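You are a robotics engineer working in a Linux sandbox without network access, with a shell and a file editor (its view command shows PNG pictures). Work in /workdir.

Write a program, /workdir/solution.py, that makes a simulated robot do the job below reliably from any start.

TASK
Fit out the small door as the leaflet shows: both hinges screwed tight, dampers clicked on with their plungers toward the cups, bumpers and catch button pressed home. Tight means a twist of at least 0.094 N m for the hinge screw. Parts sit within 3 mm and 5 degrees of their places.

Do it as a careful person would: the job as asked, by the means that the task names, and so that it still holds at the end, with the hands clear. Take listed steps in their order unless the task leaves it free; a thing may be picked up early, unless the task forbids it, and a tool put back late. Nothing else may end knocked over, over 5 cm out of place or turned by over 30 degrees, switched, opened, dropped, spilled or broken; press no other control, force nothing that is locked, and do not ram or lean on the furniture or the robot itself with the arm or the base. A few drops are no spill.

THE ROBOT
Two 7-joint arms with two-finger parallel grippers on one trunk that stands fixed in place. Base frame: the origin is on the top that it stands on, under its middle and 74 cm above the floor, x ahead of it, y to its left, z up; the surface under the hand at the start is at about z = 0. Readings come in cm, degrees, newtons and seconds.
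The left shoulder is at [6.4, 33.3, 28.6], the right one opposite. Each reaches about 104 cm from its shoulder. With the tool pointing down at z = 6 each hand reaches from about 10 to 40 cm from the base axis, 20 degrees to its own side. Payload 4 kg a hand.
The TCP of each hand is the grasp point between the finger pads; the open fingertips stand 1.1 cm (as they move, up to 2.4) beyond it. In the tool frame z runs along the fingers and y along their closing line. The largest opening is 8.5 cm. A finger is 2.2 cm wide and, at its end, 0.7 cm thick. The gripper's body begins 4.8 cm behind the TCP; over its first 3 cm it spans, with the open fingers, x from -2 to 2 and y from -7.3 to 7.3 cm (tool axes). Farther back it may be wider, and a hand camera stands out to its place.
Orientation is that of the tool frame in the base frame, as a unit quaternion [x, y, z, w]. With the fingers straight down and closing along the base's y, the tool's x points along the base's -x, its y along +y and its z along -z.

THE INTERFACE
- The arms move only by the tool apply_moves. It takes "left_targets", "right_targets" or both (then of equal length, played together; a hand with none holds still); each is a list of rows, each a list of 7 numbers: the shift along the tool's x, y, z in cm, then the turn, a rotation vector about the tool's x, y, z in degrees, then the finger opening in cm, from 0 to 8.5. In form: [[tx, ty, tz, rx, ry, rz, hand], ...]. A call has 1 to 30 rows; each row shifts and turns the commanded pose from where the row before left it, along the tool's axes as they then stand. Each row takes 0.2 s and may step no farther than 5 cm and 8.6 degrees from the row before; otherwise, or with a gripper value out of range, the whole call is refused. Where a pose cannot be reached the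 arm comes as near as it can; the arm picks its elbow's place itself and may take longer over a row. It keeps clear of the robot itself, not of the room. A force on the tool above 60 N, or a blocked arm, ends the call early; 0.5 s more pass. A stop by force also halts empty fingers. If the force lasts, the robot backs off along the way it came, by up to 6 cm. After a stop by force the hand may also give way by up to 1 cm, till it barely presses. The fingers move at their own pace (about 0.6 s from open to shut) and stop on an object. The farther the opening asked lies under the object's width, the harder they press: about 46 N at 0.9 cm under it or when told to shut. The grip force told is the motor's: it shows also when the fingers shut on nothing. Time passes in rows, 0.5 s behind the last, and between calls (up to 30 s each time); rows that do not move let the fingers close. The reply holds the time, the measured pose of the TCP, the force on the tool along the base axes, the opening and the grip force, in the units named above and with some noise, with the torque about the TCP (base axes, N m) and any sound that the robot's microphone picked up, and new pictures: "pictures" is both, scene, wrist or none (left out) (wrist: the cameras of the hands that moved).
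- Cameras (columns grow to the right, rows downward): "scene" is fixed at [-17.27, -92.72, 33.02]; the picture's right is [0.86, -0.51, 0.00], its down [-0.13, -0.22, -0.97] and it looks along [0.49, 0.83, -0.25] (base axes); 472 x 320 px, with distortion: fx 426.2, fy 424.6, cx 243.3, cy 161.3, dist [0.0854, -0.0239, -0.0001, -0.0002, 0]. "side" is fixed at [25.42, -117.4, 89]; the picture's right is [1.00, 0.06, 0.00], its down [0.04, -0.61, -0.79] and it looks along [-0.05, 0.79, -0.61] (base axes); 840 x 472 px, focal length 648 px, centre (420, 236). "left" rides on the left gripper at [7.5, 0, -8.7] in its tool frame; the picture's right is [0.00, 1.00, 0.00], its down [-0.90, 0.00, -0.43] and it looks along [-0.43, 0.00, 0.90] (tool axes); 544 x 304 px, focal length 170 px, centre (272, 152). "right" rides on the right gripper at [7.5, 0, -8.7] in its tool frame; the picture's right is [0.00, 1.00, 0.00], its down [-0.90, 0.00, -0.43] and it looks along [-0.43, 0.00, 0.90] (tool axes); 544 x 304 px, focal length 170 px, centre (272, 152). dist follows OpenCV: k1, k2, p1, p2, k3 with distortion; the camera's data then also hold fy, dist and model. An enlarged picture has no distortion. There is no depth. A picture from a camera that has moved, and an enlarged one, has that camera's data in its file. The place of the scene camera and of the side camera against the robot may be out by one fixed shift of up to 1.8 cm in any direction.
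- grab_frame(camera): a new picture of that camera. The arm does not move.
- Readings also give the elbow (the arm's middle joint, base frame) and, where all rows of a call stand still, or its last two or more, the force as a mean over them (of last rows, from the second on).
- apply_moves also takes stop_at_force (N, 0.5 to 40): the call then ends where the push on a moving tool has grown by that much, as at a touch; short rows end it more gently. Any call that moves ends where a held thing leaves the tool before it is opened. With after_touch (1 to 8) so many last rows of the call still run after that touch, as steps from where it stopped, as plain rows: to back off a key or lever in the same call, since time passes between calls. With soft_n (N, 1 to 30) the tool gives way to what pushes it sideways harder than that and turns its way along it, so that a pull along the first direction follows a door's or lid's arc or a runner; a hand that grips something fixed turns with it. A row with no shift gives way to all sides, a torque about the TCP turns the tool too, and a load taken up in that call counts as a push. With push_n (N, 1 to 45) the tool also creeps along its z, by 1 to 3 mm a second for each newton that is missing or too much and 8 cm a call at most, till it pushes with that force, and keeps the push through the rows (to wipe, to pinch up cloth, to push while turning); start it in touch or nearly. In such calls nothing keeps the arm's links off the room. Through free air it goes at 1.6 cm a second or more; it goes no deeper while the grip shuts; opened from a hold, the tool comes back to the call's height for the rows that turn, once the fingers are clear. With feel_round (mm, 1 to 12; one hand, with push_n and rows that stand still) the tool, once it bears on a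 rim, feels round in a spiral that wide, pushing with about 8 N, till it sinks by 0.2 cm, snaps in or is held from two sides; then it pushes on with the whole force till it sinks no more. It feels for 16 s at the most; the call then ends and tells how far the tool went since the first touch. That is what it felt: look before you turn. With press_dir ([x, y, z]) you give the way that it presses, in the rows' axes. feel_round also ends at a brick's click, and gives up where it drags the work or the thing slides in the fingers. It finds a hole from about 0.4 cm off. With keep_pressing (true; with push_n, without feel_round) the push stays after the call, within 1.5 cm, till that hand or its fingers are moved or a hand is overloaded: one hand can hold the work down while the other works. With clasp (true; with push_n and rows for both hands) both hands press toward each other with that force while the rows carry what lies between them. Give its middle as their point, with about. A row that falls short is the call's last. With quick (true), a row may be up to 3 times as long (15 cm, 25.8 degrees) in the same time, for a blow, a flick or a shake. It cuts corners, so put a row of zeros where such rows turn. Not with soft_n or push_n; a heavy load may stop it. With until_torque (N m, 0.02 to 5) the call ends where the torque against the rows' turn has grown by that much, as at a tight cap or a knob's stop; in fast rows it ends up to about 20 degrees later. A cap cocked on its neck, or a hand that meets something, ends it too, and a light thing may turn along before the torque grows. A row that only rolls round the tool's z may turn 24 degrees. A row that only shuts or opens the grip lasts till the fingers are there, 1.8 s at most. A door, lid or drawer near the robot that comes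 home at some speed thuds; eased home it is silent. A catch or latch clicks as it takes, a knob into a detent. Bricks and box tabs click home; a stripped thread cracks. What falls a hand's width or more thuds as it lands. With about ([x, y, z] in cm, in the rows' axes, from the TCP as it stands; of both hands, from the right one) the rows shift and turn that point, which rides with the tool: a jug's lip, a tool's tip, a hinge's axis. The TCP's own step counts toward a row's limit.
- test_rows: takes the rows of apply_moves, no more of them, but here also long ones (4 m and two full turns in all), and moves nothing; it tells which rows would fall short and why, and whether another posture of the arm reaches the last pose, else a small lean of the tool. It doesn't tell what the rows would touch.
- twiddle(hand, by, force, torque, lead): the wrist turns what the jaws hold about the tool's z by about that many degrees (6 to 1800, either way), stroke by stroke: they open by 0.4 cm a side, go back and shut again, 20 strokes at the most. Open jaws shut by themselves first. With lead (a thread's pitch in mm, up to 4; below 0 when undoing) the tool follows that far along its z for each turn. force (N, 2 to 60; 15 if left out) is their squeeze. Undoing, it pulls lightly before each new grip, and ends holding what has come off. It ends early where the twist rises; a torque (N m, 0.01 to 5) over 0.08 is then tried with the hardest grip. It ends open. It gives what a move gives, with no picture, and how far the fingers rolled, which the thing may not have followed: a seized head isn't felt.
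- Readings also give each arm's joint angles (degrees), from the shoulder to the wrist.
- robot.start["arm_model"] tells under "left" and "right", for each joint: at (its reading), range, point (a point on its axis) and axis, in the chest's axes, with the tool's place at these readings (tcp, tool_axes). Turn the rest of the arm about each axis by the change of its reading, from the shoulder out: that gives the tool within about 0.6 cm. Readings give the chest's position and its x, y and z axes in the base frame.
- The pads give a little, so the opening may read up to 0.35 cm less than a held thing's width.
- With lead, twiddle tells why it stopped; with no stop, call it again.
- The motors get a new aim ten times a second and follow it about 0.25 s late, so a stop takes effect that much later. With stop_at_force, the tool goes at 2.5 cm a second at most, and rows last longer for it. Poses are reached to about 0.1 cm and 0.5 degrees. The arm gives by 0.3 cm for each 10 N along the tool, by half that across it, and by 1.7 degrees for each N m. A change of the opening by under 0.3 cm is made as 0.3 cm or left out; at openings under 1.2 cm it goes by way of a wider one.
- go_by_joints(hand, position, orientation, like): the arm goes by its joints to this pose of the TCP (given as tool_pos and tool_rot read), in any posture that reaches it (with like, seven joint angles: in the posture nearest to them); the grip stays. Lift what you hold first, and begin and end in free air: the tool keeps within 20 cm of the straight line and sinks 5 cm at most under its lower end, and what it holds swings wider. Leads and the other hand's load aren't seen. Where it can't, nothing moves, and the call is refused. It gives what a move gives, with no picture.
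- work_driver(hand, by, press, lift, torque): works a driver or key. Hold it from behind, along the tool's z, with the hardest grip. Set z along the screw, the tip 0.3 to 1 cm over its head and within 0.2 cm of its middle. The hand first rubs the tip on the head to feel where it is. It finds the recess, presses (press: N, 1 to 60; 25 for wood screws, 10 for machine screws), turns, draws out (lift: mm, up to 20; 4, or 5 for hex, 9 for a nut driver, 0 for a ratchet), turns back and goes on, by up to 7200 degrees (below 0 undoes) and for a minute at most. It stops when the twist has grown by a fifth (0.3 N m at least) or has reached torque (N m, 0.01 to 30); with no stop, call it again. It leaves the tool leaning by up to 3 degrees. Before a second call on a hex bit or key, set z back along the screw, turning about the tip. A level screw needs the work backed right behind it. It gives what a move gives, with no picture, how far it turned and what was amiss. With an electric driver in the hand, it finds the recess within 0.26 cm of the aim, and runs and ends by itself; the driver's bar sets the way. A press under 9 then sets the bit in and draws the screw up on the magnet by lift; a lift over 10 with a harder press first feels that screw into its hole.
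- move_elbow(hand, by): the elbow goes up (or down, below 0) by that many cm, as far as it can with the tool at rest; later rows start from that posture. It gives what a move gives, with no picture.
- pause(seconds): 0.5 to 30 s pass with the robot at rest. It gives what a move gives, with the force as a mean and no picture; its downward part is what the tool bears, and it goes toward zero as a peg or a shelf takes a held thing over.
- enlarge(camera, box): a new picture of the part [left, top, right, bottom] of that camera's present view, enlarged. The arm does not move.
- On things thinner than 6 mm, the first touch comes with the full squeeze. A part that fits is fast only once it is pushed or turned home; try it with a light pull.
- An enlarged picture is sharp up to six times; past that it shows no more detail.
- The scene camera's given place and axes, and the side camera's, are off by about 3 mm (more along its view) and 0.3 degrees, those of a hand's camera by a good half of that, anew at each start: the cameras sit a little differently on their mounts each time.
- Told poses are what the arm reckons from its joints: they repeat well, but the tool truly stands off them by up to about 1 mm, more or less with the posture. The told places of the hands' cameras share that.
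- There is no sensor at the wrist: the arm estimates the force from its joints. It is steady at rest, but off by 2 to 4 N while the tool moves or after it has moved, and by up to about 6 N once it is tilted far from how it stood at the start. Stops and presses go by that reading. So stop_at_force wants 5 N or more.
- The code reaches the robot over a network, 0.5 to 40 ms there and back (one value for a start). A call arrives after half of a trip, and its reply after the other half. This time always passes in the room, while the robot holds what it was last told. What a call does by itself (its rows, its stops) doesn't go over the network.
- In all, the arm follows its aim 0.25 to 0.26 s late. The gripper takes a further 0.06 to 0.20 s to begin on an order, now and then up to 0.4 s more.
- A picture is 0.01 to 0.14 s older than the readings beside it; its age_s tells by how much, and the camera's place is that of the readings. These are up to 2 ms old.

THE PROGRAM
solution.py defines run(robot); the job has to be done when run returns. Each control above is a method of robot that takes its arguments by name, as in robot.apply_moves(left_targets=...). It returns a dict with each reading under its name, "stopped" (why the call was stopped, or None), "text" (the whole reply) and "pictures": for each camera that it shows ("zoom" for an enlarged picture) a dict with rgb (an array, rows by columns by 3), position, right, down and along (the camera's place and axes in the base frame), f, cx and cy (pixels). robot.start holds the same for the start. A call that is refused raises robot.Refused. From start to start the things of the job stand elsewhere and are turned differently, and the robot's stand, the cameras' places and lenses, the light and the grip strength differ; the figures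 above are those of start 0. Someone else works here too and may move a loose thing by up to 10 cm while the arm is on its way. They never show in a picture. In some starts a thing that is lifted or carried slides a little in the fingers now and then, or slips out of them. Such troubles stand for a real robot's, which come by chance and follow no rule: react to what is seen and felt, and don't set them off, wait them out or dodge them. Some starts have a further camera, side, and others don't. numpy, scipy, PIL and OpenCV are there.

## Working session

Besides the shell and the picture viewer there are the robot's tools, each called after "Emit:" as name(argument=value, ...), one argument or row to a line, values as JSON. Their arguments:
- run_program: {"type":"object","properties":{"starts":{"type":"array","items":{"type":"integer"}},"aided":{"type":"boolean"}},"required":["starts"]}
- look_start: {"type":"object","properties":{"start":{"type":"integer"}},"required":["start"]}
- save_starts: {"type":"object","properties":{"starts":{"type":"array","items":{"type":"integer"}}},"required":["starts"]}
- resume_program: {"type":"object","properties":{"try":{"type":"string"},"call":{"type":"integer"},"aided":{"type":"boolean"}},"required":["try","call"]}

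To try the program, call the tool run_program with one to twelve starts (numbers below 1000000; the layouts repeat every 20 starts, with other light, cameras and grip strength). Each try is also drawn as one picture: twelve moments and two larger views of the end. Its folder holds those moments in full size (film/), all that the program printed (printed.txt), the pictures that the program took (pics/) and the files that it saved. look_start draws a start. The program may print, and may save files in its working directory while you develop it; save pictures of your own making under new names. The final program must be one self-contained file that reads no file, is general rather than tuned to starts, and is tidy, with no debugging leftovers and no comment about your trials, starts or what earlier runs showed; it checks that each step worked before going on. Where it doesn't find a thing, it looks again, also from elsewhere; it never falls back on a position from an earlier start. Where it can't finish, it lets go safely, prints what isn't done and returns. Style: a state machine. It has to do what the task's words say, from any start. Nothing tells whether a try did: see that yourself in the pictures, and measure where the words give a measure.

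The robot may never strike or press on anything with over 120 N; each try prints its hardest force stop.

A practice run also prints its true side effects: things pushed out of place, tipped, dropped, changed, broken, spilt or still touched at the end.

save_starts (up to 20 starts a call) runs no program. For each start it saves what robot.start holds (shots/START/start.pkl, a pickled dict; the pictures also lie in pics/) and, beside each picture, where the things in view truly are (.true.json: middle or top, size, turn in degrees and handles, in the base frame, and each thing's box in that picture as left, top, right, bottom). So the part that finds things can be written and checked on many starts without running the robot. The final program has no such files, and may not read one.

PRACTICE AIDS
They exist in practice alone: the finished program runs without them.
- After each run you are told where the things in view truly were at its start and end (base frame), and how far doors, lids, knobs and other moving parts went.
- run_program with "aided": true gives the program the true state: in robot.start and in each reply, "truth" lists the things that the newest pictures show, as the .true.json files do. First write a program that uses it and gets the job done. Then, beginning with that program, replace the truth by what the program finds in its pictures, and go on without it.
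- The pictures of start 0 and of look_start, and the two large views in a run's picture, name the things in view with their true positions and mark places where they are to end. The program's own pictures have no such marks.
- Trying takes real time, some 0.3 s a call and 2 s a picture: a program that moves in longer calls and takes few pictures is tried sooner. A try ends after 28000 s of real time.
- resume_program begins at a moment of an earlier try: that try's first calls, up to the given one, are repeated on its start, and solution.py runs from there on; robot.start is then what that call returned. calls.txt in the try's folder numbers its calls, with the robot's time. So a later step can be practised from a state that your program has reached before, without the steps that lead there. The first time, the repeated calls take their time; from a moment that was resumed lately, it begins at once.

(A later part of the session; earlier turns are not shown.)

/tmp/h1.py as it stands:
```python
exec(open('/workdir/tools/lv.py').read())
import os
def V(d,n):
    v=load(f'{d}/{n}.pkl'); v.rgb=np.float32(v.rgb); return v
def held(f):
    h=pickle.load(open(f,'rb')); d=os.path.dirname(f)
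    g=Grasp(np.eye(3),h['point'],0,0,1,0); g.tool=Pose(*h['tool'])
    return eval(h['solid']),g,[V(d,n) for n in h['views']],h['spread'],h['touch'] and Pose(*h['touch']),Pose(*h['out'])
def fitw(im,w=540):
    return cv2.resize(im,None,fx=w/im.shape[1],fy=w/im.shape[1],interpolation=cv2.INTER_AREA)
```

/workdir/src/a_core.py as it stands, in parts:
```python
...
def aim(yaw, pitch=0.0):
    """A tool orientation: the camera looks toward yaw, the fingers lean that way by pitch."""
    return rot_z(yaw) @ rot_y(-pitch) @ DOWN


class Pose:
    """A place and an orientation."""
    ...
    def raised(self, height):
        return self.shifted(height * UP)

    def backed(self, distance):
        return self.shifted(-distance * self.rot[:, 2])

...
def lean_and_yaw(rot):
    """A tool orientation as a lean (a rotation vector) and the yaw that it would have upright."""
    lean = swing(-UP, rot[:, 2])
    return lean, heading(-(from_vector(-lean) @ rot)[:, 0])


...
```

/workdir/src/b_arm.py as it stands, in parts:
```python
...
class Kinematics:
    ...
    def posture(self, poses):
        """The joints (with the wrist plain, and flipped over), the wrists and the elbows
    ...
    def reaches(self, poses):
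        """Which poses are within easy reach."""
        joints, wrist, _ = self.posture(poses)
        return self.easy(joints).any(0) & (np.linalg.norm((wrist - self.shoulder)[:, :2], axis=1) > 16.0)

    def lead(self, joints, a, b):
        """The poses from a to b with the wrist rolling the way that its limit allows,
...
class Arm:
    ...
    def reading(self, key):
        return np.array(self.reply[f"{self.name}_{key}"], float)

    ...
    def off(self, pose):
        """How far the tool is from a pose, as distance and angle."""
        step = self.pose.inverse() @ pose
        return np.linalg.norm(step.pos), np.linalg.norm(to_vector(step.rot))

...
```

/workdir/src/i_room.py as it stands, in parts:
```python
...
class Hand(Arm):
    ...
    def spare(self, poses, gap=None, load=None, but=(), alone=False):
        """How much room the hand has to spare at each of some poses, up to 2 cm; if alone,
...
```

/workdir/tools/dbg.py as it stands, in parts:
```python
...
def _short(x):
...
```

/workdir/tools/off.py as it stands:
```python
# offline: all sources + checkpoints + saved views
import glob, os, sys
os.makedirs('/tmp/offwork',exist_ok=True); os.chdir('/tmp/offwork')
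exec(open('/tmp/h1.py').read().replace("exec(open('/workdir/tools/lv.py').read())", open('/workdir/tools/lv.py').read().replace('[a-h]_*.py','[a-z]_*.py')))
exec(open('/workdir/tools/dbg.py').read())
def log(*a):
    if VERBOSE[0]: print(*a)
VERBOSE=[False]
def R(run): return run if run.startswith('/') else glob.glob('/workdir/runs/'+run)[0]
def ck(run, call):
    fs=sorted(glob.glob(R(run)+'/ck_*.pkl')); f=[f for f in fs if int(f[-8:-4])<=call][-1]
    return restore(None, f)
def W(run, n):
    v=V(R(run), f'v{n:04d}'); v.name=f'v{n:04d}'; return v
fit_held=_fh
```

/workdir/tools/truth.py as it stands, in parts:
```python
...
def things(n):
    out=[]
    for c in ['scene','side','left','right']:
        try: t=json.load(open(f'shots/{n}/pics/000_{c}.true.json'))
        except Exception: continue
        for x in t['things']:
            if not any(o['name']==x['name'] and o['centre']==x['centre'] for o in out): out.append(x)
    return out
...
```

Emit:
run_program(
  starts=[4,7,9,16],
)

```text
start 4: the program ran to its end; ended at 301 s after 228 calls; force stops 0; side effects: none; picture: runs/032_start4/film.png
truly, at the start (base frame, cm): small door middle [25.7, 5.6, 1.0], turned -174.0 degrees; soft-close hinge middle [30.5, 36.8, 2.4], turned -86.0 degrees; soft-close hinge middle [31.1, 28.4, 2.4], turned -86.0 degrees; clip-on damper middle [20.5, 36.1, 3.7], turned -86.0 degrees; clip-on damper middle [21.1, 27.7, 3.7], turned -86.0 degrees; hinge screw middle [12.3, -18.8, 0.3], turned 90.0 degrees; hinge screw middle [20.3, -36.5, 0.3], turned -55.0 degrees; hinge screw middle [13.9, -34.0, 0.3], turned 52.0 degrees; hinge screw middle [18.6, -33.4, 0.3], turned -67.0 degrees; push-in bumper middle [27.8, -21.0, 0.6], turned 10.0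 degrees; push-in bumper middle [14.0, -15.1, 0.6], turned 2.0 degrees; catch button middle [29.6, -29.8, 0.8], turned 11.0 degrees; electric cross screwdriver middle [34.8, -19.8, 15.9], turned -93.0 degrees; cross screwdriver middle [34.5, -28.3, 10.1], turned -93.0 degrees; way bar (green end pushed in: it drives in; red: o middle [34.4, -19.7, 10.8], slid to 0.5 (shut -0.5, open 0.5); door leaflet middle [56.0, 5.6, 13.3], turned -86.0 degrees
truly, at the end (base frame, cm): small door middle [25.7, 5.5, 1.0], turned -174.0 degrees; soft-close hinge middle [16.1, 16.2, 2.1], turned -174.0 degrees; soft-close hinge middle [33.0, 18.0, 2.1], turned -174.0 degrees; clip-on damper middle [20.5, 36.1, 3.7], turned -86.0 degrees; clip-on damper middle [21.1, 27.7, 3.7], turned -86.0 degrees; hinge screw middle [12.3, -18.8, 0.3], turned 90.0 degrees; hinge screw middle [20.3, -36.5, 0.3], turned -55.0 degrees; hinge screw middle [13.9, -34.0, 0.3], turned 52.0 degrees; hinge screw middle [18.6, -33.4, 0.3], turned -67.0 degrees; push-in bumper middle [27.8, -21.0, 0.6], turned 10.0 degrees; push-in bumper middle [14.0, -15.1, 0.6], turned 2.0 degrees; catch button middle [29.6, -29.8, 0.8], turned 11.0 degrees; screw board middle [21.0, -22.5, 1.1], turned -90.0 degrees; electric cross screwdriver shaft middle [34.9, -19.7, 5.5], turned to 0.0 degrees (shut 0.0, open 360.0); way bar (green end pushed in: it drives in; red: o middle [34.4, -19.7, 10.8], slid to 0.5 (shut -0.5, open 0.5); tool block middle [34.7, -23.9, 3.5], turned -93.0 degrees
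truly, parts that move: way bar (green end pushed in: it drives in; red: o slides from -5 (shut) to 5 (open) mm: 5 at the start, 5 to 5 on the way, 5 at the end; electric cross screwdriver shaft turns from 0 (shut) to 360 (open) degrees: 0 at the start, 0 to 0 on the way, 0 at the end
find: the right arm finds no way
retreat: the right arm finds no way
pick: the right arm finds no way
retreat: the right arm finds no way
pick: the right arm finds no way
retreat: the right arm finds no way
Not done: screw 1, screw 2, screw 3, screw 4, damper 1, damper 2, bumper 1, bumper 2, catch button 1

start 7: the program ran to its end; ended at 1191 s after 919 calls; force stops 1, the hardest at 60 N; side effects: none; picture: runs/032_start7/film.png
truly, at the start (base frame, cm): small door middle [37.6, 1.4, 1.0], turned -93.0 degrees; soft-close hinge middle [37.8, 34.3, 2.4], turned -89.0 degrees; soft-close hinge middle [37.9, 25.9, 2.4], turned -89.0 degrees; clip-on damper middle [27.8, 34.1, 3.7], turned -89.0 degrees; clip-on damper middle [27.9, 25.7, 3.7], turned -89.0 degrees; hinge screw middle [21.6, -38.7, 0.3], turned 109.0 degrees; hinge screw middle [16.8, -30.2, 0.3], turned -29.0 degrees; hinge screw middle [25.7, -38.2, 0.3], turned -84.0 degrees; hinge screw middle [16.3, -23.7, 0.3], turned -154.0 degrees; push-in bumper middle [28.0, -37.1, 0.6], turned -15.0 degrees; push-in bumper middle [24.4, -17.6, 0.6], turned -136.0 degrees; catch button middle [28.8, -32.5, 2.3], turned -90.0 degrees; electric cross screwdriver middle [42.1, -22.8, 15.9], turned -101.0 degrees; cross screwdriver middle [40.6, -31.2, 10.1], turned -101.0 degrees; way bar (green end pushed in: it drives in; red: o middle [41.7, -22.7, 10.8], slid to 0.5 (shut -0.5, open 0.5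); door leaflet middle [62.2, -1.1, 13.3], turned -91.0 degrees
truly, at the end (base frame, cm): small door middle [37.4, 1.4, 1.0], turned -93.0 degrees; soft-close hinge middle [25.4, -6.6, 2.1], turned -92.0 degrees; soft-close hinge middle [26.2, 10.4, 2.1], turned -93.0 degrees; clip-on damper middle [27.8, 34.1, 3.7], turned -89.0 degrees; clip-on damper middle [27.9, 25.7, 3.7], turned -89.0 degrees; hinge screw middle [26.7, -38.8, 0.3], turned -87.0 degrees; push-in bumper middle [28.0, -37.1, 0.6], turned -15.0 degrees; catch button middle [28.8, -32.5, 2.3], turned -90.0 degrees; hinge board middle [34.2, 30.0, 1.7], turned -89.0 degrees; cross screwdriver middle [40.6, -31.2, 10.1], turned -101.0 degrees
truly, parts that move: way bar (green end pushed in: it drives in; red: o slides from -5 (shut) to 5 (open) mm: 5 at the start, 5 to 5 on the way, 5 at the end; electric cross screwdriver shaft turns from 0 (shut) to 360 (open) degrees: 0 at the start, 0 to 0 on the way, 0 at the end
fit: the left arm finds no way
set down: there is no room to put the screw down
pick: the screw slipped out of the fingers
pick: the screw did not come between the fingers
pick: the screw did not come between the fingers
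pick: the screw is not where it was
Not done: screw 2, screw 3, screw 4, screw 1, damper 1, damper 2, bumper 1, bumper 2, catch button 1

start 9: the program ran to its end; ended at 1632 s after 1276 calls; force stops 0; side effects: none; picture: runs/032_start9/film.png
truly, at the start (base frame, cm): small door middle [36.2, 1.0, 1.0], turned -82.0 degrees; soft-close hinge middle [40.2, 35.3, 2.4], turned -77.0 degrees; soft-close hinge middle [42.0, 27.1, 2.4], turned -77.0 degrees; clip-on damper middle [30.4, 33.1, 3.7], turned -77.0 degrees; clip-on damper middle [32.2, 24.9, 3.7], turned -77.0 degrees; hinge screw middle [17.8, -29.7, 0.3], turned 83.0 degrees; hinge screw middle [24.5, -40.6, 0.3], turned -130.0 degrees; hinge screw middle [17.6, -33.6, 0.3], turned -86.0 degrees; hinge screw middle [19.4, -42.2, 0.3], turned -19.0 degrees; push-in bumper middle [19.8, -20.7, 0.6], turned -88.0 degrees; push-in bumper middle [28.8, -27.5, 2.3], turned -90.0 degrees; catch button middle [32.2, -24.1, 0.6], turned 167.0 degrees; electric cross screwdriver middle [40.7, -23.7, 15.9], turned -77.0 degrees; cross screwdriver middle [42.7, -32.0, 10.1], turned -77.0 degrees; way bar (green end pushed in: it drives in; red: o middle [40.2, -23.8, 10.8], slid to 0.5 (shut -0.5, open 0.5); electric cross screwdriver shaft middle [40.7, -23.6, 5.5], turned to 0.0 degrees (shut 0.0, open 360.0)
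truly, at the end (base frame, cm): small door middle [36.1, 1.1, 1.0], turned -82.0 degrees; soft-close hinge middle [25.9, -9.1, 2.2], turned -81.0 degrees; soft-close hinge middle [23.4, 7.8, 2.2], turned -82.0 degrees; clip-on damper middle [30.4, 33.1, 3.7], turned -77.0 degrees; clip-on damper middle [22.6, 7.7, 4.0], turned -82.0 degrees; hinge screw middle [29.7, -10.9, 1.6], turned 21.0 degrees; hinge screw middle [26.5, 10.7, 1.6], turned 140.0 degrees; hinge screw middle [27.2, 6.0, 1.6], turned -28.0 degrees; hinge screw middle [29.0, -6.1, 1.6], turned 158.0 degrees; push-in bumper middle [19.8, -20.7, 0.6], turned -88.0 degrees; push-in bumper middle [28.8, -27.5, 2.3], turned -90.0 degrees; catch button middle [32.2, -24.1, 0.6], turned 167.0 degrees; hinge board middle [37.5, 30.4, 1.7], turned -77.0 degrees; door leaflet middle [61.5, 0.0, 13.3], turned -90.0 degrees; cross screwdriver middle [42.6, -32.0, 10.1], turned -77.0 degrees; electric cross screwdriver middle [40.9, -23.7, 15.9], turned -78.0 degrees
truly, parts that move: way bar (green end pushed in: it drives in; red: o slides from -5 (shut) to 5 (open) mm: 5 at the start, 5 to 5 on the way, 5 at the end; electric cross screwdriver shaft turns from 0 (shut) to 360 (open) degrees: 0 at the start, -8324.6 to 0 on the way, -8324.6 at the end
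pick: the left hand met something
pick: the screw is not where it was
set down: there is no room to put the screw down
pass over: the screw slipped out of the fingers
pass over: the screw slipped out of the fingers
pick: the damper is not where it was
Not done: damper 2, bumper 1, bumper 2, catch button 1

start 16: the program ran to its end; ended at 2279 s after 2148 calls; force stops 0; side effects: none; picture: runs/032_start16/film.png
truly, at the start (base frame, cm): small door middle [33.3, 1.1, 1.0], turned -90.0 degrees; soft-close hinge middle [40.8, 33.4, 2.4], turned -80.0 degrees; soft-close hinge middle [42.3, 25.2, 2.4], turned -80.0 degrees; clip-on damper middle [30.9, 31.6, 3.7], turned -80.0 degrees; clip-on damper middle [32.4, 23.3, 3.7], turned -80.0 degrees; hinge screw middle [20.5, -37.2, 0.3], turned 51.0 degrees; hinge screw middle [18.6, -23.2, 0.3], turned 91.0 degrees; hinge screw middle [19.2, -41.0, 0.3], turned -54.0 degrees; hinge screw middle [16.3, -39.0, 0.3], turned -163.0 degrees; push-in bumper middle [28.8, -22.5, 2.3], turned -90.0 degrees; push-in bumper middle [28.8, -27.5, 2.3], turned -90.0 degrees; catch button middle [17.0, -20.6, 0.8], turned -64.0 degrees; electric cross screwdriver middle [44.8, -23.5, 15.9], turned -106.0 degrees; cross screwdriver middle [42.5, -31.7, 10.1], turned -106.0 degrees; way bar (green end pushed in: it drives in; red: o middle [44.4, -23.4, 10.8], slid to 0.5 (shut -0.5, open 0.5); electric cross screwdriver shaft middle [44.9, -23.5, 5.5], turned to 0.0 degrees (shut 0.0, open 360.0)
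truly, at the end (base frame, cm): small door middle [33.3, 1.2, 1.0], turned -91.0 degrees; soft-close hinge middle [21.5, -7.1, 2.1], turned -92.0 degrees; soft-close hinge middle [21.7, 9.8, 2.1], turned -91.0 degrees; clip-on damper middle [30.9, 31.6, 3.7], turned -80.0 degrees; clip-on damper middle [32.4, 23.3, 3.7], turned -80.0 degrees; hinge screw middle [25.3, 7.4, 2.8], turned 3.0 degrees; hinge screw middle [18.6, -23.2, 0.3], turned 91.0 degrees; hinge screw middle [25.1, -4.8, 2.8], turned 141.0 degrees; hinge screw middle [25.3, 12.2, 2.7], turned -41.0 degrees; push-in bumper middle [28.8, -22.5, 2.3], turned -90.0 degrees; push-in bumper middle [28.8, -27.5, 2.3], turned -90.0 degrees; catch button middle [17.0, -20.6, 0.8], turned -64.0 degrees; hinge board middle [38.0, 28.6, 1.7], turned -80.0 degrees; cross screwdriver middle [42.5, -31.7, 10.1], turned -106.0 degrees; electric cross screwdriver middle [44.8, -23.5, 15.9], turned -106.0 degrees; screw board middle [26.0, -27.5, 1.1], turned -90.0 degrees
truly, parts that move: way bar (green end pushed in: it drives in; red: o slides from -5 (shut) to 5 (open) mm: 5 at the start, 5 to 5 on the way, 5 at the end; electric cross screwdriver shaft turns from 0 (shut) to 360 (open) degrees: 0 at the start, 0 to 0 on the way, 0 at the end
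find: no screw found
find: no screw found
find: no screw found
find: no screw found
find: no screw found
find: no screw found
Not done: screw 4, screw 1, screw 2, screw 3, damper 1, damper 2, bumper 1, bumper 2, catch button 1
```

```bash
cd /workdir; W=240 tools/lg 032_start4 195 240; grep " way " runs/032_start4/log.txt | tail -12 | cut -c1-200
```

```text
[199 254s] = identify ((v0195 v0199) [ 18.21 -33.24 0. ] .) -> screw80@[ 18.02 -33.18 0.5 ]y-10.0t80.0
[210 270s] = identify ((v0203 v0210) [ 27.82 -21.12 0. ] .) -> bumper90@[ 27.8 -21.33 0.6 ]y100.4t90.0
[219 285s] = identify ((v0215 v0219) [ 12.12 -18.76 0. ] .) -> screw80@[ 11.82 -19.15 0.5 ]y34.6t80.0
[228 301s] = identify ((v0223 v0228) [ 13.78 -14.96 0. ] .) -> bumper90@[ 13.57 -15.01 0.6 ]y1.8t90.0
[228 301s] TROUBLE the right arm finds no way
[228 301s] STATE RETREAT screw 1
[228 301s] TROUBLE the right arm finds no way
[228 301s] STATE PICK screw 1
[228 301s] > pick (left screw80@[ 11.82 -19.15 0.5 ]y34.6t80.0 Mw0.9c0.0) lean [-6. 8. 0.] yaw 35 spare [1.18]
[228 301s] TROUBLE the right arm finds no way
[228 301s] STATE RETREAT screw 1
[228 301s] TROUBLE the right arm finds no way
[228 301s] STATE PICK screw 1
[228 301s] > pick (left screw80@[ 11.82 -19.15 0.5 ]y34.6t80.0 Mw0.9c0.0) lean [-6. 8. 0.] yaw -145 spare [1.18]
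[228 301s] TROUBLE the right arm finds no way
[228 301s] STATE RETREAT screw 1
[228 301s] TROUBLE the right arm finds no way
[228 301s]   way right [  0.72 -14.97   4.67] -> [ 26. -56.  33.] [ 0. -0.  0.] 135 None 0.5s
[228 301s]   way right [  0.72 -14.97   4.67] -> [ 26. -56.  33.] [ 0. -0.  0.] 135 None 0.4s
[228 301s]   way right [  0.72 -14.97   4.67] -> [ 26. -56.  33.] [ 0. -0.  0.] 135 None 0.4s
[228 301s]   way right [  0.72 -14.97   4.67] -> [ 26. -56.  33.] [ 0. -0.  0.] 135 None 0.4s
[228 301s]   way right [  0.72 -14.97   4.67] -> [ 26. -56.  33.] [ 0. -0.  0.] 135 None 0.4s
[228 301s]   way right [  0.72 -14.97   4.67] -> [ 26. -56.  33.] [ 0. -0.  0.] 135 None 0.5s
[228 301s]   way right [  0.72 -14.97   4.67] -> [ 26. -56.  33.] [ 0. -0.  0.] 135 None 0.5s
[228 301s]   way right [  0.72 -14.97   4.67] -> [ 26. -56.  33.] [ 0. -0.  0.] 135 None 0.4s
[228 301s]   way right [  0.72 -14.97   4.67] -> [ 26. -56.  33.] [ 0. -0.  0.] 135 None 0.4s
[228 301s]   way right [  0.72 -14.97   4.67] -> [ 26. -56.  33.] [ 0. -0.  0.] 135 None 0.5s
[228 301s]   way right [  0.72 -14.97   4.67] -> [ 26. -56.  33.] [ 0. -0.  0.] 135 None 0.5s
[228 301s]   way right [  0.72 -14.97   4.67] -> [ 26. -56.  33.] [ 0. -0.  0.] 135 None 0.5s
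```

```bash
cd /workdir; grep -n "STATE\|TROUBLE\|stopped" runs/032_start7/log.txt | cut -c1-150 | sed 's/ cpu.*//' | awk -F: '{$1="";print}' | tr '\n' ';' | cut -c1-3000
```

```text
 [0 0s] STATE SURVEY None; [61 116s] STATE FIND hinge 1; [71 129s] STATE PICK hinge 1; [86 146s] STATE FIT hinge 1; [91 149s] TROUBLE the left arm finds no way; [91 149s] STATE RETREAT hinge 1; [93 155s] STATE FIT hinge 1; [124 179s] STATE FIND hinge 2; [138 193s] STATE PICK hinge 2; [153 209s] STATE FIT hinge 2; [188 234s] STATE FIND screw 1; [254 314s] STATE PICK screw 1; [274 340s] STATE SET_DOWN screw 1; [295 360s] STATE PICK screw 1; [314 388s] STATE PASS_OVER screw 1; [338 418s] STATE FIT screw 1; [366 441s] STATE PICK screw 2; [386 469s] STATE SET_DOWN screw 2; [387 472s] TROUBLE there is no room to put the screw down; [387 472s] STATE RETREAT screw 2; [390 511s] STATE SET_DOWN screw 2; [415 545s] STATE PICK screw 2; [436 578s]    stopped apply_moves stopped in row 3 (right hand)  the held thing left the tool; the commanded pose is now the measured one; [436 578s] TROUBLE the screw slipped out of the fingers; [436 578s] STATE SEEK screw 2; [438 584s] STATE PICK screw 2; [452 603s] STATE SET_DOWN screw 2; [468 624s] STATE PICK screw 2; [485 650s] TROUBLE the screw did not come between the fingers; [485 650s] STATE SEEK screw 2; [519 681s] STATE FIND screw 2; [620 811s] STATE PICK screw 2; [636 844s]    stopped apply_moves stopped in row 1 (right hand)  the force on the tool passed its limit at 60 N (the readings are from after the s; [636 844s]   HELD right [ 26.61 -38.56   2.73] -> [ 26.61 -38.56   2.73] at [ 26.62 -38.51   3.07] [0.35 0.11] stopped in row 1 (right hand)  the ; [637 845s] TROUBLE the screw did not come between the fingers; [637 845s] STATE SEEK screw 2; [679 884s] STATE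 FIND screw 2; [910 1186s] STATE PICK screw 2; [915 1191s] TROUBLE the screw is not where it was;
```

```bash
cd /workdir; cat > /tmp/c1.py <<'E'
exec(open('/workdir/tools/off.py').read())
j=ck('032_start4',228); h=j.right
print(h.goal.pos, lean_and_yaw(h.goal.rot), h.joints, h.reading('elbow'), h.kin.posture([h.goal])[0][:,0], h.kin.posture([h.goal])[2])
print('spare',h.spare([h.goal]))
for nm,p in (('r5',h.goal.raised(5)),('r13',h.goal.raised(13)),('b9',h.goal.backed(9).raised(1)),('r30',h.goal.raised(25.3)),('up20',Pose(np.r_[h.goal.pos[:2],20],aim(lean_and_yaw(h.goal.rot)[1])))):
    l=h.kin.lead(h.joints,h.goal,p)
    print(nm,h.spare([p]),h.kin.reaches([p]), l and l[1], l and h.spare(l[0]).round(2))
print([(k,_short(b.pose)) for k,b in j.things.items()])
print(j.left.goal.pos)
E
python3 /tmp/c1.py; grep -n "v0223\|v0228" runs/032_start4/log.txt | head -3; sed -n '220,229p' runs/032_start4/calls.txt | cut -c1-250
```

```text
[  0.72 -14.97   4.67] (array([ -0.06, -45.  ,   0.  ]), 180.0) [130.8  48.4 -20.6 129.1  42.7  57.9 168.6] [-14.    -8.89  56.7 ] [[ 146.37   45.84   -0.    129.71   31.32   48.76 -176.66]
 [ 146.37   45.84    0.    129.71 -148.68  -48.76    3.34]] [[-19.14 -16.29  57.91]]
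spare [2.]
r5 [2.] [ True] None None
r13 [2.] [ True] None None
b9 [2.] [False] None None
r30 [2.] [ True] None None
up20 [1.5] [ True] None None
[('door', '[25.78  5.51  1.9 ]y-174.0t0.0'), ('leaflet', '[47.  4.  0.]y4.0t35.5'), ('driver', '[ 34.4 -20.2  22.6]y176.6t0.0'), ('hand driver', '[ 34.8 -28.2  19.6]y176.6t0.0'), ('block', '[ 34.63 -23.86   7.  ]y176.6t0.0'), ('hinge board', '[27.27 32.22  2.2 ]y4.0t0.0'), ('screw board', '[ 20.93 -22.41   2.2 ]y-0.1t0.0'), ('fitted hinge 1', '[33.44 14.42  2.15]y95.7t0.0'), ('fitted hinge 2', '[16.49 12.61  2.15]y96.1t0.0')]
[26.06 56.02 32.96]
39:[228 301s]  = identify ((v0223 v0228) [ 13.78 -14.96   0.  ] .) -> bumper90@[ 13.57 -15.01   0.6 ]y1.8t90.0
220 286.3 s test_rows
221 287.0 s apply_moves
222 288.0 s pause
223 288.0 s enlarge
224 288.8 s test_rows
225 295.3 s apply_moves
226 299.9 s apply_moves
227 300.9 s pause
228 300.9 s enlarge
```

```bash
cd /workdir; W=230 tools/lg 032_start7 84 93; grep " way " runs/032_start7/log.txt | grep None | cut -c1-200 | awk 'NR<=4 || NR%12==0' | head -12;  W=230 tools/lg 032_start7 366 490 | grep -v "feel\|grip"
```

```text
[85 145s] grip left 1.58 [-3. -0.5 -0.2]
[86 146s] lifted gap 1.58
[86 146s] STATE FIT hinge 1
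[91 149s] TROUBLE the left arm finds no way
[91 149s] STATE RETREAT hinge 1
[93 155s] STATE FIT hinge 1
[91 149s]   way left [26.4  10.33  8.87] -> [24.63 12.12  7.39] [ -0.34 -10.07   0.  ] 177 None 0.6s
[91 149s]   way left [26.4  10.33  8.87] -> [24.63 12.12  7.39] [ -0.34 -10.07   0.  ] 177 None 0.6s
[234 290s]   way right [ 17.48 -28.98  20.49] -> [ 16.93 -43.01   4.67] [45. -0.  0.] -90 None 1.2s
[387 472s]   way right [ 20.59 -40.06   4.32] -> [37.4   0.72  5.79] [29.51 40.52 -0.  ] -36 None 0.8s
[387 472s]   way right [ 20.59 -40.06   4.32] -> [40.07 -5.73  5.79] [ -5.29 -49.84   0.  ] 174 None 0.8s
[387 472s]   way right [ 20.59 -40.06   4.32] -> [35.82  7.92  5.79] [ 20.34 -45.81   0.  ] -156 None 0.7s
[387 472s]   way right [ 20.59 -40.06   4.32] -> [40.07 -5.73  5.79] [ -5.29 -49.84   0.  ] 174 None 0.9s
[387 472s]   way right [ 20.59 -40.06   4.32] -> [35.82  7.92  5.79] [ 20.34 -45.81   0.  ] -156 None 0.8s
[366 441s] = fit_standing (. [29.77 12.59 3.35]y176.3t0.0 v0366) -> ([29.77 12.57 3.35]y176.3t0.0 0.22)
[366 441s] STATE PICK screw 2
[366 441s] > pick (right screw80@[ 21.3 -39.09 0.5 ]y54.5t80.0 Mw0.9c0.5) lean [ 41. -29. 0.] yaw -126 spare [0.86]
[375 459s] = refit (screw80@[ 21.3 -39.09 0.5 ]y54.5t80.0 v0375 .) -> 0.66
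[386 469s] lifted gap 0.89
[386 469s] STATE SET_DOWN screw 2
[387 472s] TROUBLE there is no room to put the screw down
[387 472s] STATE RETREAT screw 2
[390 511s] STATE SET_DOWN screw 2
[415 545s] = identify ((v0411 v0415) [36.5 1.38 1.9 ] .) -> screw80@[36.28 1.45 2.4 ]y-64.8t80.0
[415 545s] STATE PICK screw 2
[415 545s] > pick (right screw80@[36.28 1.45 2.4 ]y-64.8t80.0 Pw0.5c-0.1) lean [ 0. -0. 0.] yaw -65 spare [2.]
[424 567s] = refit (screw80@[36.28 1.45 2.4 ]y-64.8t80.0 v0424 .) -> 0.64
[436 578s] stopped apply_moves stopped in row 3 (right hand): the held thing left the tool; the commanded pose is now the measured one
[436 578s] TROUBLE the screw slipped out of the fingers
[436 578s] STATE SEEK screw 2
[438 584s] STATE PICK screw 2
[438 584s] > pick (left screw80@[ 16.87 -29.41 0.5 ]y-85.5t80.0 Mw0.9c0.5) lean [-30. -2. 0.] yaw 95 spare [0.54]
[443 593s] = refit (screw80@[ 16.87 -29.41 0.5 ]y-85.5t80.0 v0443 .) -> 0.79
[452 603s] lifted gap 0.89
[452 603s] STATE SET_DOWN screw 2
[468 624s] = identify ((v0464 v0468) [36.5 1.38 1.9 ] .) -> bumper67@[36.49 0.62 2.59]y-84.3t67.0
[468 624s] STATE PICK screw 2
[468 624s] > pick (right screw80@[ 25.22 -38.02 0.5 ]y-26.4t80.0 Mw1.8c3.5) lean [-5. 12. 0.] yaw 59 spare [0.3]
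[476 640s] = refit (screw80@[ 25.22 -38.02 0.5 ]y-26.4t80.0 v0476 .) -> 1.05
[485 650s] TROUBLE the screw did not come between the fingers
[485 650s] STATE SEEK screw 2
```

```bash
cd /workdir; sed -n '434,440p' runs/032_start7/calls.txt; grep "^\[43[6-8] " runs/032_start7/log.txt | cut -c1-220 | head -20; ls runs/032_start7/v04[0-9][0-9].png | tr '\n' ' '; cat /tmp/b4.py
```

```text
434 575.8 s apply_moves
435 576.9 s apply_moves
436 577.7 s apply_moves
437 578.0 s test_rows
438 583.5 s apply_moves
439 585.7 s apply_moves
440 585.8 s test_rows
[436 578s]    stopped apply_moves stopped in row 3 (right hand): the held thing left the tool; the commanded pose is now the measured one
[436 578s] TROUBLE the screw slipped out of the fingers
[436 578s] STATE SEEK screw 2 cpu 76
[438 584s] STATE PICK screw 2 cpu 77
[438 584s]  > pick (left screw80@[ 16.87 -29.41   0.5 ]y-85.5t80.0 Mw0.9c0.5) lean [-30.  -2.   0.] yaw 95 spare [0.54]
runs/032_start7/v0411.png runs/032_start7/v0415.png runs/032_start7/v0424.png runs/032_start7/v0443.png runs/032_start7/v0464.png runs/032_start7/v0468.png runs/032_start7/v0476.png runs/032_start7/v0490.png runs/032_start7/v0494.png runs/032_start7/v0498.png exec(open('/workdir/tools/off.py').read())
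ims=[]
for a in sys.argv[1:]:
    run,ns=a.split(':')
    for n in ns.split(','):
        v=W(run,int(n)); ims.append(cv2.resize(np.clip(v.rgb,0,255).astype(np.uint8),None,fx=380/v.rgb.shape[0],fy=380/v.rgb.shape[0]))
cv2.imwrite('/workdir/view/a.png',np.hstack(ims)[...,::-1])
```

```bash
cd /workdir; grep "STATE\|TROUBLE\|stopped\|heard" runs/032_start9/log.txt | cut -c1-110 | sed 's/ cpu.*//; s/STATE //; s/ [0-9]*s\]/]/' | tr '\n' ';' | sed 's/  */ /g' | cut -c1-4000
```

```text
[0] SURVEY None;[63] FIND hinge 1;[73] PICK hinge 1;[88] FIT hinge 1;[120] FIND hinge 2;[138] PICK hinge 2;[153] FIT hinge 2;[183] FIND screw 1;[248] PICK screw 1;[257] stopped apply_moves stopped in row 5 (left hand): the force on the tool changed by as much as wa;[257] TROUBLE the left hand met something;[257] PICK screw 1;[266] TROUBLE the screw is not where it was;[266] SEEK screw 1;[295] PICK screw 1;[312] SET_DOWN screw 1;[335] PICK screw 1;[355] PASS_OVER screw 1;[377] FIT screw 1;[408] PICK screw 2;[429] SET_DOWN screw 2;[430] TROUBLE there is no room to put the screw down;[430] RETREAT screw 2;[433] SET_DOWN screw 2;[456] PICK screw 2;[473] PASS_OVER screw 2;[476] stopped apply_moves stopped in row 6 (left hand): the held thing left the tool; the commanded po;[476] HELD left [33.36 1.35 6.4 ] -> [30.76 -6.71 11.89] at [30.79 -6.81 11.96] [0.13 0.21] stopped i;[485] TROUBLE the screw slipped out of the fingers;[485] SEEK screw 2;[551] PICK screw 2;[569] PASS_OVER screw 2;[592] FIT screw 2;[642] PICK screw 3;[659] SET_DOWN screw 3;[682] PICK screw 3;[702] PASS_OVER screw 3;[725] FIT screw 3;[805] PICK screw 4;[822] SET_DOWN screw 4;[844] PICK screw 4;[865] PASS_OVER screw 4;[868] stopped apply_moves stopped in row 11 (left hand): the held thing left the tool; the commanded ;[868] HELD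 left [36.91 1.35 6.4 ] -> [33.87 6.55 10.52] at [34.96 4.64 9.12] [ 2.61 31.09] stoppe;[868] TROUBLE the screw slipped out of the fingers;[868] SEEK screw 4;[900] FIND screw 4;[972] PICK screw 4;[993] SET_DOWN screw 4;[1017] PICK screw 4;[1037] PASS_OVER screw 4;[1060] FIT screw 4;[1092] TAKE_DRIVER screw 1;[1107] DRIVE screw 1;[1126] stopped work_driver the twist has grown;[1126] heard: click;[1126] driver [26.49 10.67 21.96] F [ 0.7 -0.6 -7.2] gap 4.2 ['heard: click', 'turned: 0.0', 'stopped;[1129] DRIVE screw 2;[1153] stopped work_driver the twist has grown;[1153] heard: click;[1153] driver [27.1 5.61 22.01] F [ 2.1 -0.7 -7.7] gap 4.2 ['heard: click', 'turned: 0.0', 'stopped;[1156] DRIVE screw 3;[1175] stopped work_driver the twist has grown;[1175] heard: click;[1175] driver [29.01 -6.23 21.96] F [ 2.5 -1. -6.2] gap 4.2 ['heard: click', 'turned: 0.0', 'stopped;[1178] DRIVE screw 4;[1197] stopped work_driver the twist has grown;[1197] heard: click;[1197] driver [ 29.69 -11.13 21.97] F [ 0.9 -0.7 -4.9] gap 4.2 ['heard: click', 'turned: 0.0', 'stop;[1200] RETURN_DRIVER damper 1;[1227] PICK damper 1;[1243] FIT damper 1;[1267] heard: snap;[1270] PICK damper 2;[1275] TROUBLE the damper is not where it was;
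```

```bash
cd /workdir; W=200 tools/lg 032_start9 248 295 | grep -v "identify.*None";  W=200 tools/lg 032_start9 1243 1280; python3 /tmp/b4.py 032_start9:253,266,1275
```

```text
[248 334s] STATE PICK screw 1
[248 334s] > pick (left screw80@[ 17.47 -30.01 0.5 ]y27.4t80.0 Pw0.5c0.9) lean [ 0. -0. 0.] yaw -153 spare [-0.06]
[256 350s] = refit (screw80@[ 17.47 -30.01 0.5 ]y27.4t80.0 v0256 .) -> 0.92
[257 352s] stopped apply_moves stopped in row 5 (left hand): the force on the tool changed by as much as was asked; the commanded pose now lies on the row's line, as far along as the tool got
[257 352s] TROUBLE the left hand met something
[257 352s] STATE PICK screw 1
[257 352s] > pick (right screw80@[ 18.14 -32.94 0.5 ]y-139.3t80.0 Mw0.9c0.5) lean [-20. 23. 0.] yaw -139 spare [0.32]
[266 370s] = refit (screw80@[ 18.14 -32.94 0.5 ]y-139.3t80.0 v0266 .) -> 0.11
[266 370s] TROUBLE the screw is not where it was
[266 370s] STATE SEEK screw 1
[279 383s] = identify ((v0275 v0279) [ 13.83 -42.17 0. ] .) -> screw80@[ 14. -41.98 0.5 ]y-117.7t80.0
[287 392s] = identify ((v0283 v0287) [ 19.59 -41.86 0. ] .) -> screw80@[ 19.34 -41.72 0.5 ]y-77.0t80.0
[295 401s] = identify ((v0291 v0295) [ 24.55 -39.94 0. ] .) -> screw80@[ 24.58 -39.88 0.5 ]y-74.6t80.0
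[295 401s] STATE PICK screw 1
[295 401s] > pick (right screw80@[ 24.58 -39.88 0.5 ]y-74.6t80.0 Mw0.9c0.3) lean [19. 5. -0.] yaw -75 spare [2.]
[1243 1602s] lifted gap 2.2
[1243 1602s] STATE FIT damper 1
[1253 1607s] = fit_seated_hinge (v1253 [26.98 8.55 2.15]y-172.6t0.0 ) -> ([26.85 8.2 2.15]y-173.0t0.0 0.36)
[1253 1607s] = held (v1247 v1253) shift [-0.42 0.02 0.43] turn [-0.62 0.28 0.3 ] score 0.44
[1264 1616s] feel left [21.56 7.54 6.87] -> None | (2,2,-1;1) (5,-2,-1;1) (-7,-3,1;1) (4,-4,4;-0) (4,-5,-3;0)
[1265 1618s] push 15.0 [21.6 7.5 6.52] [-2.7 2.5 14.6]
[1266 1620s] push 25.0 [21.61 7.49 6.51] [-3.8 4.2 25.1]
[1267 1622s] heard: snap
[1267 1622s] push 35.0 [21.83 7.56 6.43] [-1.3 8.1 36.4]
[1268 1625s] push 5.0 [21.82 7.54 6.44] [1.6 3.3 6.2]
[1268 1625s] = press (left (15.00 25.00 35.00 45.00)) -> True
[1270 1628s] STATE PICK damper 2
[1270 1628s] > pick (left damper@[39.36 25.85 4.7 ]y14.4t0.0 Fw2.2c0.0) lean [ 0. -0. 0.] yaw 14 spare [2.]
[1275 1632s] = refit (damper@[39.36 25.85 4.7 ]y14.4t0.0 v1275 .) -> 0.32
[1275 1632s] TROUBLE the damper is not where it wasTraceback (most recent call last):
  File "/tmp/b4.py", line 6, in <module>
    v=W(run,int(n)); ims.append(cv2.resize(np.clip(v.rgb,0,255).astype(np.uint8),None,fx=380/v.rgb.shape[0],fy=380/v.rgb.shape[0]))
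  File "<string>", line 14, in W
  File "<string>", line 68, in V
  File "<string>", line 5, in load
FileNotFoundError: [Errno 2] No such file or directory: '/workdir/runs/032_start9/v0253.pkl'
```

View /workdir/view/a.png

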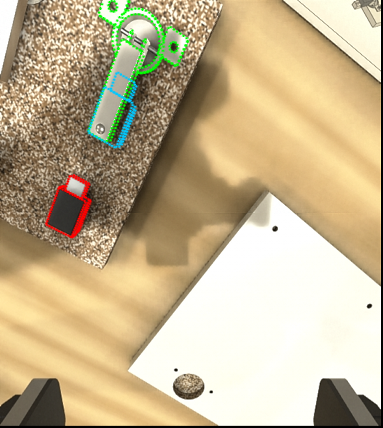

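```bash
cd /workdir; python3 /tmp/b4.py 032_start9:256,266,1275; ls runs/032_start9/v00[5-7]*.png runs/032_start9/v01[2-3]*.png; grep "find_hinges\|find_dampers" runs/032_start9/log.txt | cut -c1-250
```

```text
runs/032_start9/v0053.png
runs/032_start9/v0057.png
runs/032_start9/v0063.png
runs/032_start9/v0069.png
runs/032_start9/v0073.png
runs/032_start9/v0078.png
runs/032_start9/v0120.png
runs/032_start9/v0125.png
runs/032_start9/v0129.png
runs/032_start9/v0134.png
runs/032_start9/v0138.png
[69 126s]  = find_hinges  -> ((25.37 ([45.36 27.69  2.94]y-167.7t5.0 0.66)))
[73 132s]  = find_dampers  -> ((13.35 ([31.67 24.68  4.7 ]y13.5t0.0 0.66)) (3.91 ([39.36 25.85  4.7 ]y14.4t0.0 0.48)))
[125 174s]  = find_hinges  -> ((11.29 ([30.57 33.88  2.51]y95.0t0.8 0.27)))
[129 179s]  = find_dampers  -> ((11.59 ([29.84 33.01  4.7 ]y12.0t0.0 0.62)) (4.37 ([39.53 25.53  4.7 ]y16.3t0.0 0.29)))
[134 183s]  = find_hinges  -> ((28.16 ([43.61 36.14  2.82]y-167.6t3.0 0.70)))
[138 189s]  = find_dampers  -> ((3.37 ([20.19 39.07  4.7 ]y-146.6t0.0 0.16)) (3.62 ([21.19 39.02  4.7 ]y-150.7t0.0 0.16)))
```

View /workdir/view/a.png

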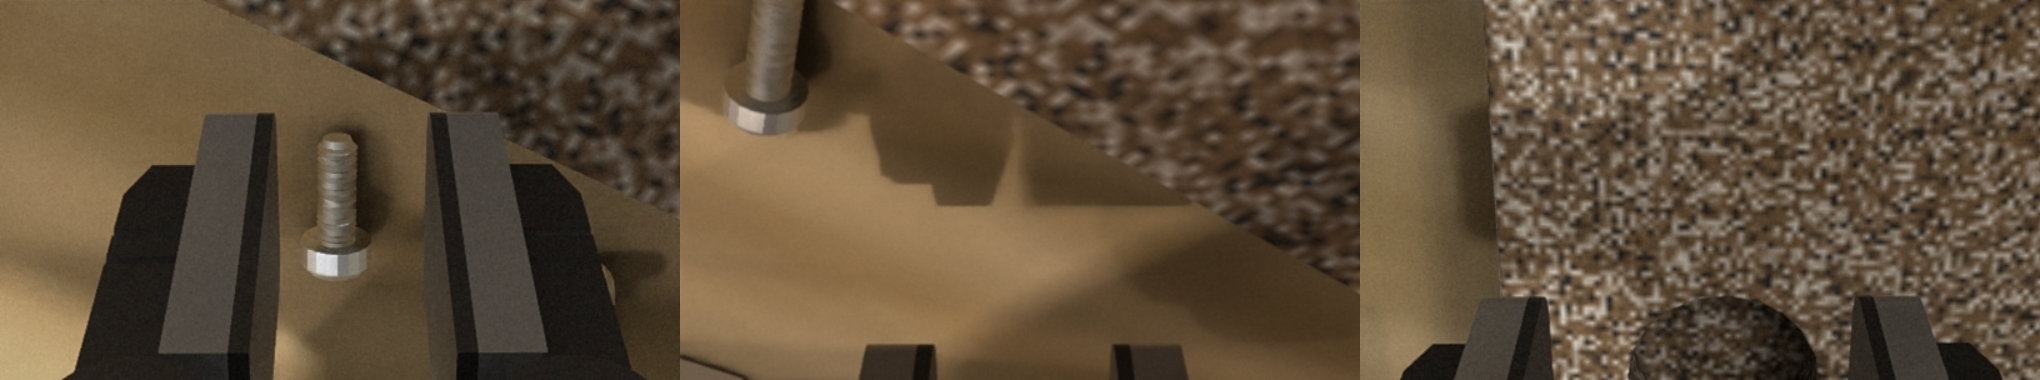

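```bash
cd /workdir; for r in runs/02[6-9]_* runs/03*; do [ -f $r/log.txt ] || continue; awk -v r=$(basename $r) '/> pick/{if(p)print r,p,g,l,s; p=$1" "$5" "; for(i=5;i<=NF;i++) if($i ~ /^[FPM]w/) p=$1" "$5" "$i; g="";l="";s=""} /grip (left|right)/{if(g=="")g=$5} /lifted gap/{l=$5} /held thing left the tool/{if($0~/stopped apply/)s=s" SLIP@"$1} END{print r,p,g,l,s}' $r/log.txt; done | grep "Pw\|SLIP" | awk '{print $1,$2,$4,$5,$6,$7,$8}' | column -c 200 | cut -c1-200
```

```text
bash: column: command not found
```

```bash
cd /workdir; for r in runs/02[6-9]_* runs/03*; do [ -f $r/log.txt ] || continue; awk -v r=$(basename $r) '/> pick/{if(p)print r,p,g,l,s; for(i=5;i<=NF;i++) if($i ~ /^[FPM]w/) p=$1" "$i; g="";l="";s=""} /grip (left|right)/{if(g=="")g=$5} /lifted gap/{l=$5} /held thing left the tool/{if($0~/stopped apply/)s=s" SLIP@"$1} END{print r,p,g,l,s}' $r/log.txt; done | grep "Pw\|SLIP" | sed 's/_start/:/; s/Pw0.5c//' | tr '\n' ';' | cut -c1-3500; for s in 7 9 16; do awk '/> pick/{n++} END{print n}' runs/032_start$s/log.txt; done
```

```text
026:13 [282 0.0) 0.0  ;026:13 [300 0.0) 0.0  ;026:17 [283 0.0) 0.0  ;026:17 [297 0.0) 0.0  ;026:17 [354 -0.1) 0.87 0.87 ;026:3 [272 0.9) 0.88 0.88 ;027:3 [312 -0.1) 0.4   SLIP@[332;027:3 [365 -0.1) 0.4 0.4 ;028:17 [457 -0.1) 0.39 0.39 ;028:17 [575 -0.1) 0.39 0.39 ;028:3 [320 -0.1) 0.4 0.4 ;028:3 [518 -0.1) 0.4 0.4 ;028:3 [626 -0.1) 0.4 0.4 ;028:3 [824 -0.1) 0.4 0.4 ;030:13 [443 -0.1) 0.4 0.4 ;030:13 [490 -0.1) 0.4 0.4 ;030:13 [701 -0.1) 0.4 0.4 ;030:17 [418 -0.1) 0.36 0.36 ;031:13 [379 -0.1) 0.4 0.36 ;031:13 [540 -0.1) 0.32   SLIP@[559;031:13 [621 -0.1) 0.4 0.4 ;031:17 [448 -0.1) 0.39 0.39 ;031:17 [568 -0.1) 0.0   SLIP@[588;031:17 [621 -0.1) 0.39 0.39 ;031:17 [835 -0.1) 0.39 0.39 ;031:2 [142 Fw1.5c0.0) 1.6 1.6  SLIP@[159;032:16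 [286 -0.1) 0.41 0.41 ;032:16 [409 -0.1) 0.41 0.41 ;032:16 [557 -0.1) 0.41 0.41 ;032:7 [295 -0.1) 0.4 0.4 ;032:7 [415 -0.1) 0.36   SLIP@[436;032:7 [910 -0.1)   ;032:9 [248 0.9)   ;032:9 [335 -0.1) 0.36 0.36 ;032:9 [456 -0.1) 0.4 0.4  SLIP@[476;032:9 [551 -0.1) 0.4 0.36 ;032:9 [682 -0.1) 0.4 0.4 ;032:9 [844 -0.1) 0.4 0.4  SLIP@[868;032:9 [1017 -0.1) 0.4 0.4 ;
10
18
8
```

```bash
cd /workdir; grep "fit_offered" runs/032_start9/log.txt runs/031_start13/log.txt | sed 's/.*start//; s/log.txt//' | cut -c1-200; W=220 tools/lg 032_start9 456 476; W=220 tools/lg 032_start7 415 436
```

```text
9/:[365 492s]  = fit_offered (. [33.02  4.01 10.99]y-66.3t65.1 (v0362 v0365) .) -> ([32.88  3.72 10.97]y-70.0t62.3 0.28)
9/:[579 791s]  = fit_offered (. [33.01  3.99 11.  ]y-65.8t65.3 (v0576 v0579) .) -> ([32.77  3.74 10.85]y-68.2t62.7 0.28)
9/:[712 936s]  = fit_offered (. [32.95  3.98 11.04]y-65.8t65.2 (v0709 v0712) .) -> ([32.71  3.65 10.96]y-66.3t64.5 0.27)
9/:[1047 1334s]  = fit_offered (. [33.09  4.01 11.02]y55.7t34.7 (v1044 v1047) .) -> ([33.11  4.17 10.89]y56.2t34.4 0.31)
13/:[410 498s]  = fit_offered (. [33.01  3.99 10.85]y-65.9t65.2 (v0407 v0410) .) -> ([33.01  3.84 10.83]y-69.5t62.5 0.28)
13/:[654 794s]  = fit_offered (. [32.97  3.96 10.88]y-66.0t65.0 (v0651 v0654) .) -> ([32.98  3.82 10.89]y-68.0t63.3 0.25)
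[456 634s] = identify ((v0452 v0456) [35.19 0.77 1.9 ] .) -> screw80@[34.99 0.51 2.4 ]y157.8t80.0
[456 634s] STATE PICK screw 2
[456 634s] > pick (left screw80@[34.99 0.51 2.4 ]y157.8t80.0 Pw0.5c-0.1) lean [ 0. -0. 0.] yaw 158 spare [2.]
[462 641s] = refit (screw80@[34.99 0.51 2.4 ]y157.8t80.0 v0462 .) -> 0.57
[470 648s] feel left [33.36 1.35 4.32] -> 0.02 | (0,4,2;-0) (2,-0,2;0) (0,-1,6;0) (-1,-1,18;5) (-1,-0,-1;0)
[472 650s] grip left 0.4 [-1.8 0.4 0.3]
[473 651s] lifted gap 0.4
[473 651s] STATE PASS_OVER screw 2
[476 655s] stopped apply_moves stopped in row 6 (left hand): the held thing left the tool; the commanded pose is now the measured one
[476 655s] HELD left [33.36 1.35 6.4 ] -> [30.76 -6.71 11.89] at [30.79 -6.81 11.96] [0.13 0.21] stopped in row 6 (left hand): the held thing left the tool; the commanded pose is now the measured one [ 88.8 27.6 24.9 124
[415 545s] = identify ((v0411 v0415) [36.5 1.38 1.9 ] .) -> screw80@[36.28 1.45 2.4 ]y-64.8t80.0
[415 545s] STATE PICK screw 2
[415 545s] > pick (right screw80@[36.28 1.45 2.4 ]y-64.8t80.0 Pw0.5c-0.1) lean [ 0. -0. 0.] yaw -65 spare [2.]
[424 567s] = refit (screw80@[36.28 1.45 2.4 ]y-64.8t80.0 v0424 .) -> 0.64
[433 575s] feel right [37.23 -0.03 4.32] -> 0.05 | (-2,-1,10;0) (2,1,12;1) (3,4,21;2) (3,4,35;5) (-0,-0,7;-0)
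[435 577s] grip right 0.36 [ 0.9 -0.3 2.7]
[436 578s] stopped apply_moves stopped in row 3 (right hand): the held thing left the tool; the commanded pose is now the measured one
[436 578s] TROUBLE the screw slipped out of the fingers
[436 578s] STATE SEEK screw 2
```

```bash
cd /workdir; python3 /tmp/b4.py 032_start9:362,365,576 ; python3 - <<'E'
import cv2
a=cv2.imread('/workdir/view/a.png'); print(a.shape)
w=a.shape[1]//3
cv2.imwrite('/workdir/view/a.png', cv2.hconcat([a[:,i*w+110:(i+1)*w-110] for i in range(3)]))
E
```

```text
(380, 2040, 3)
```

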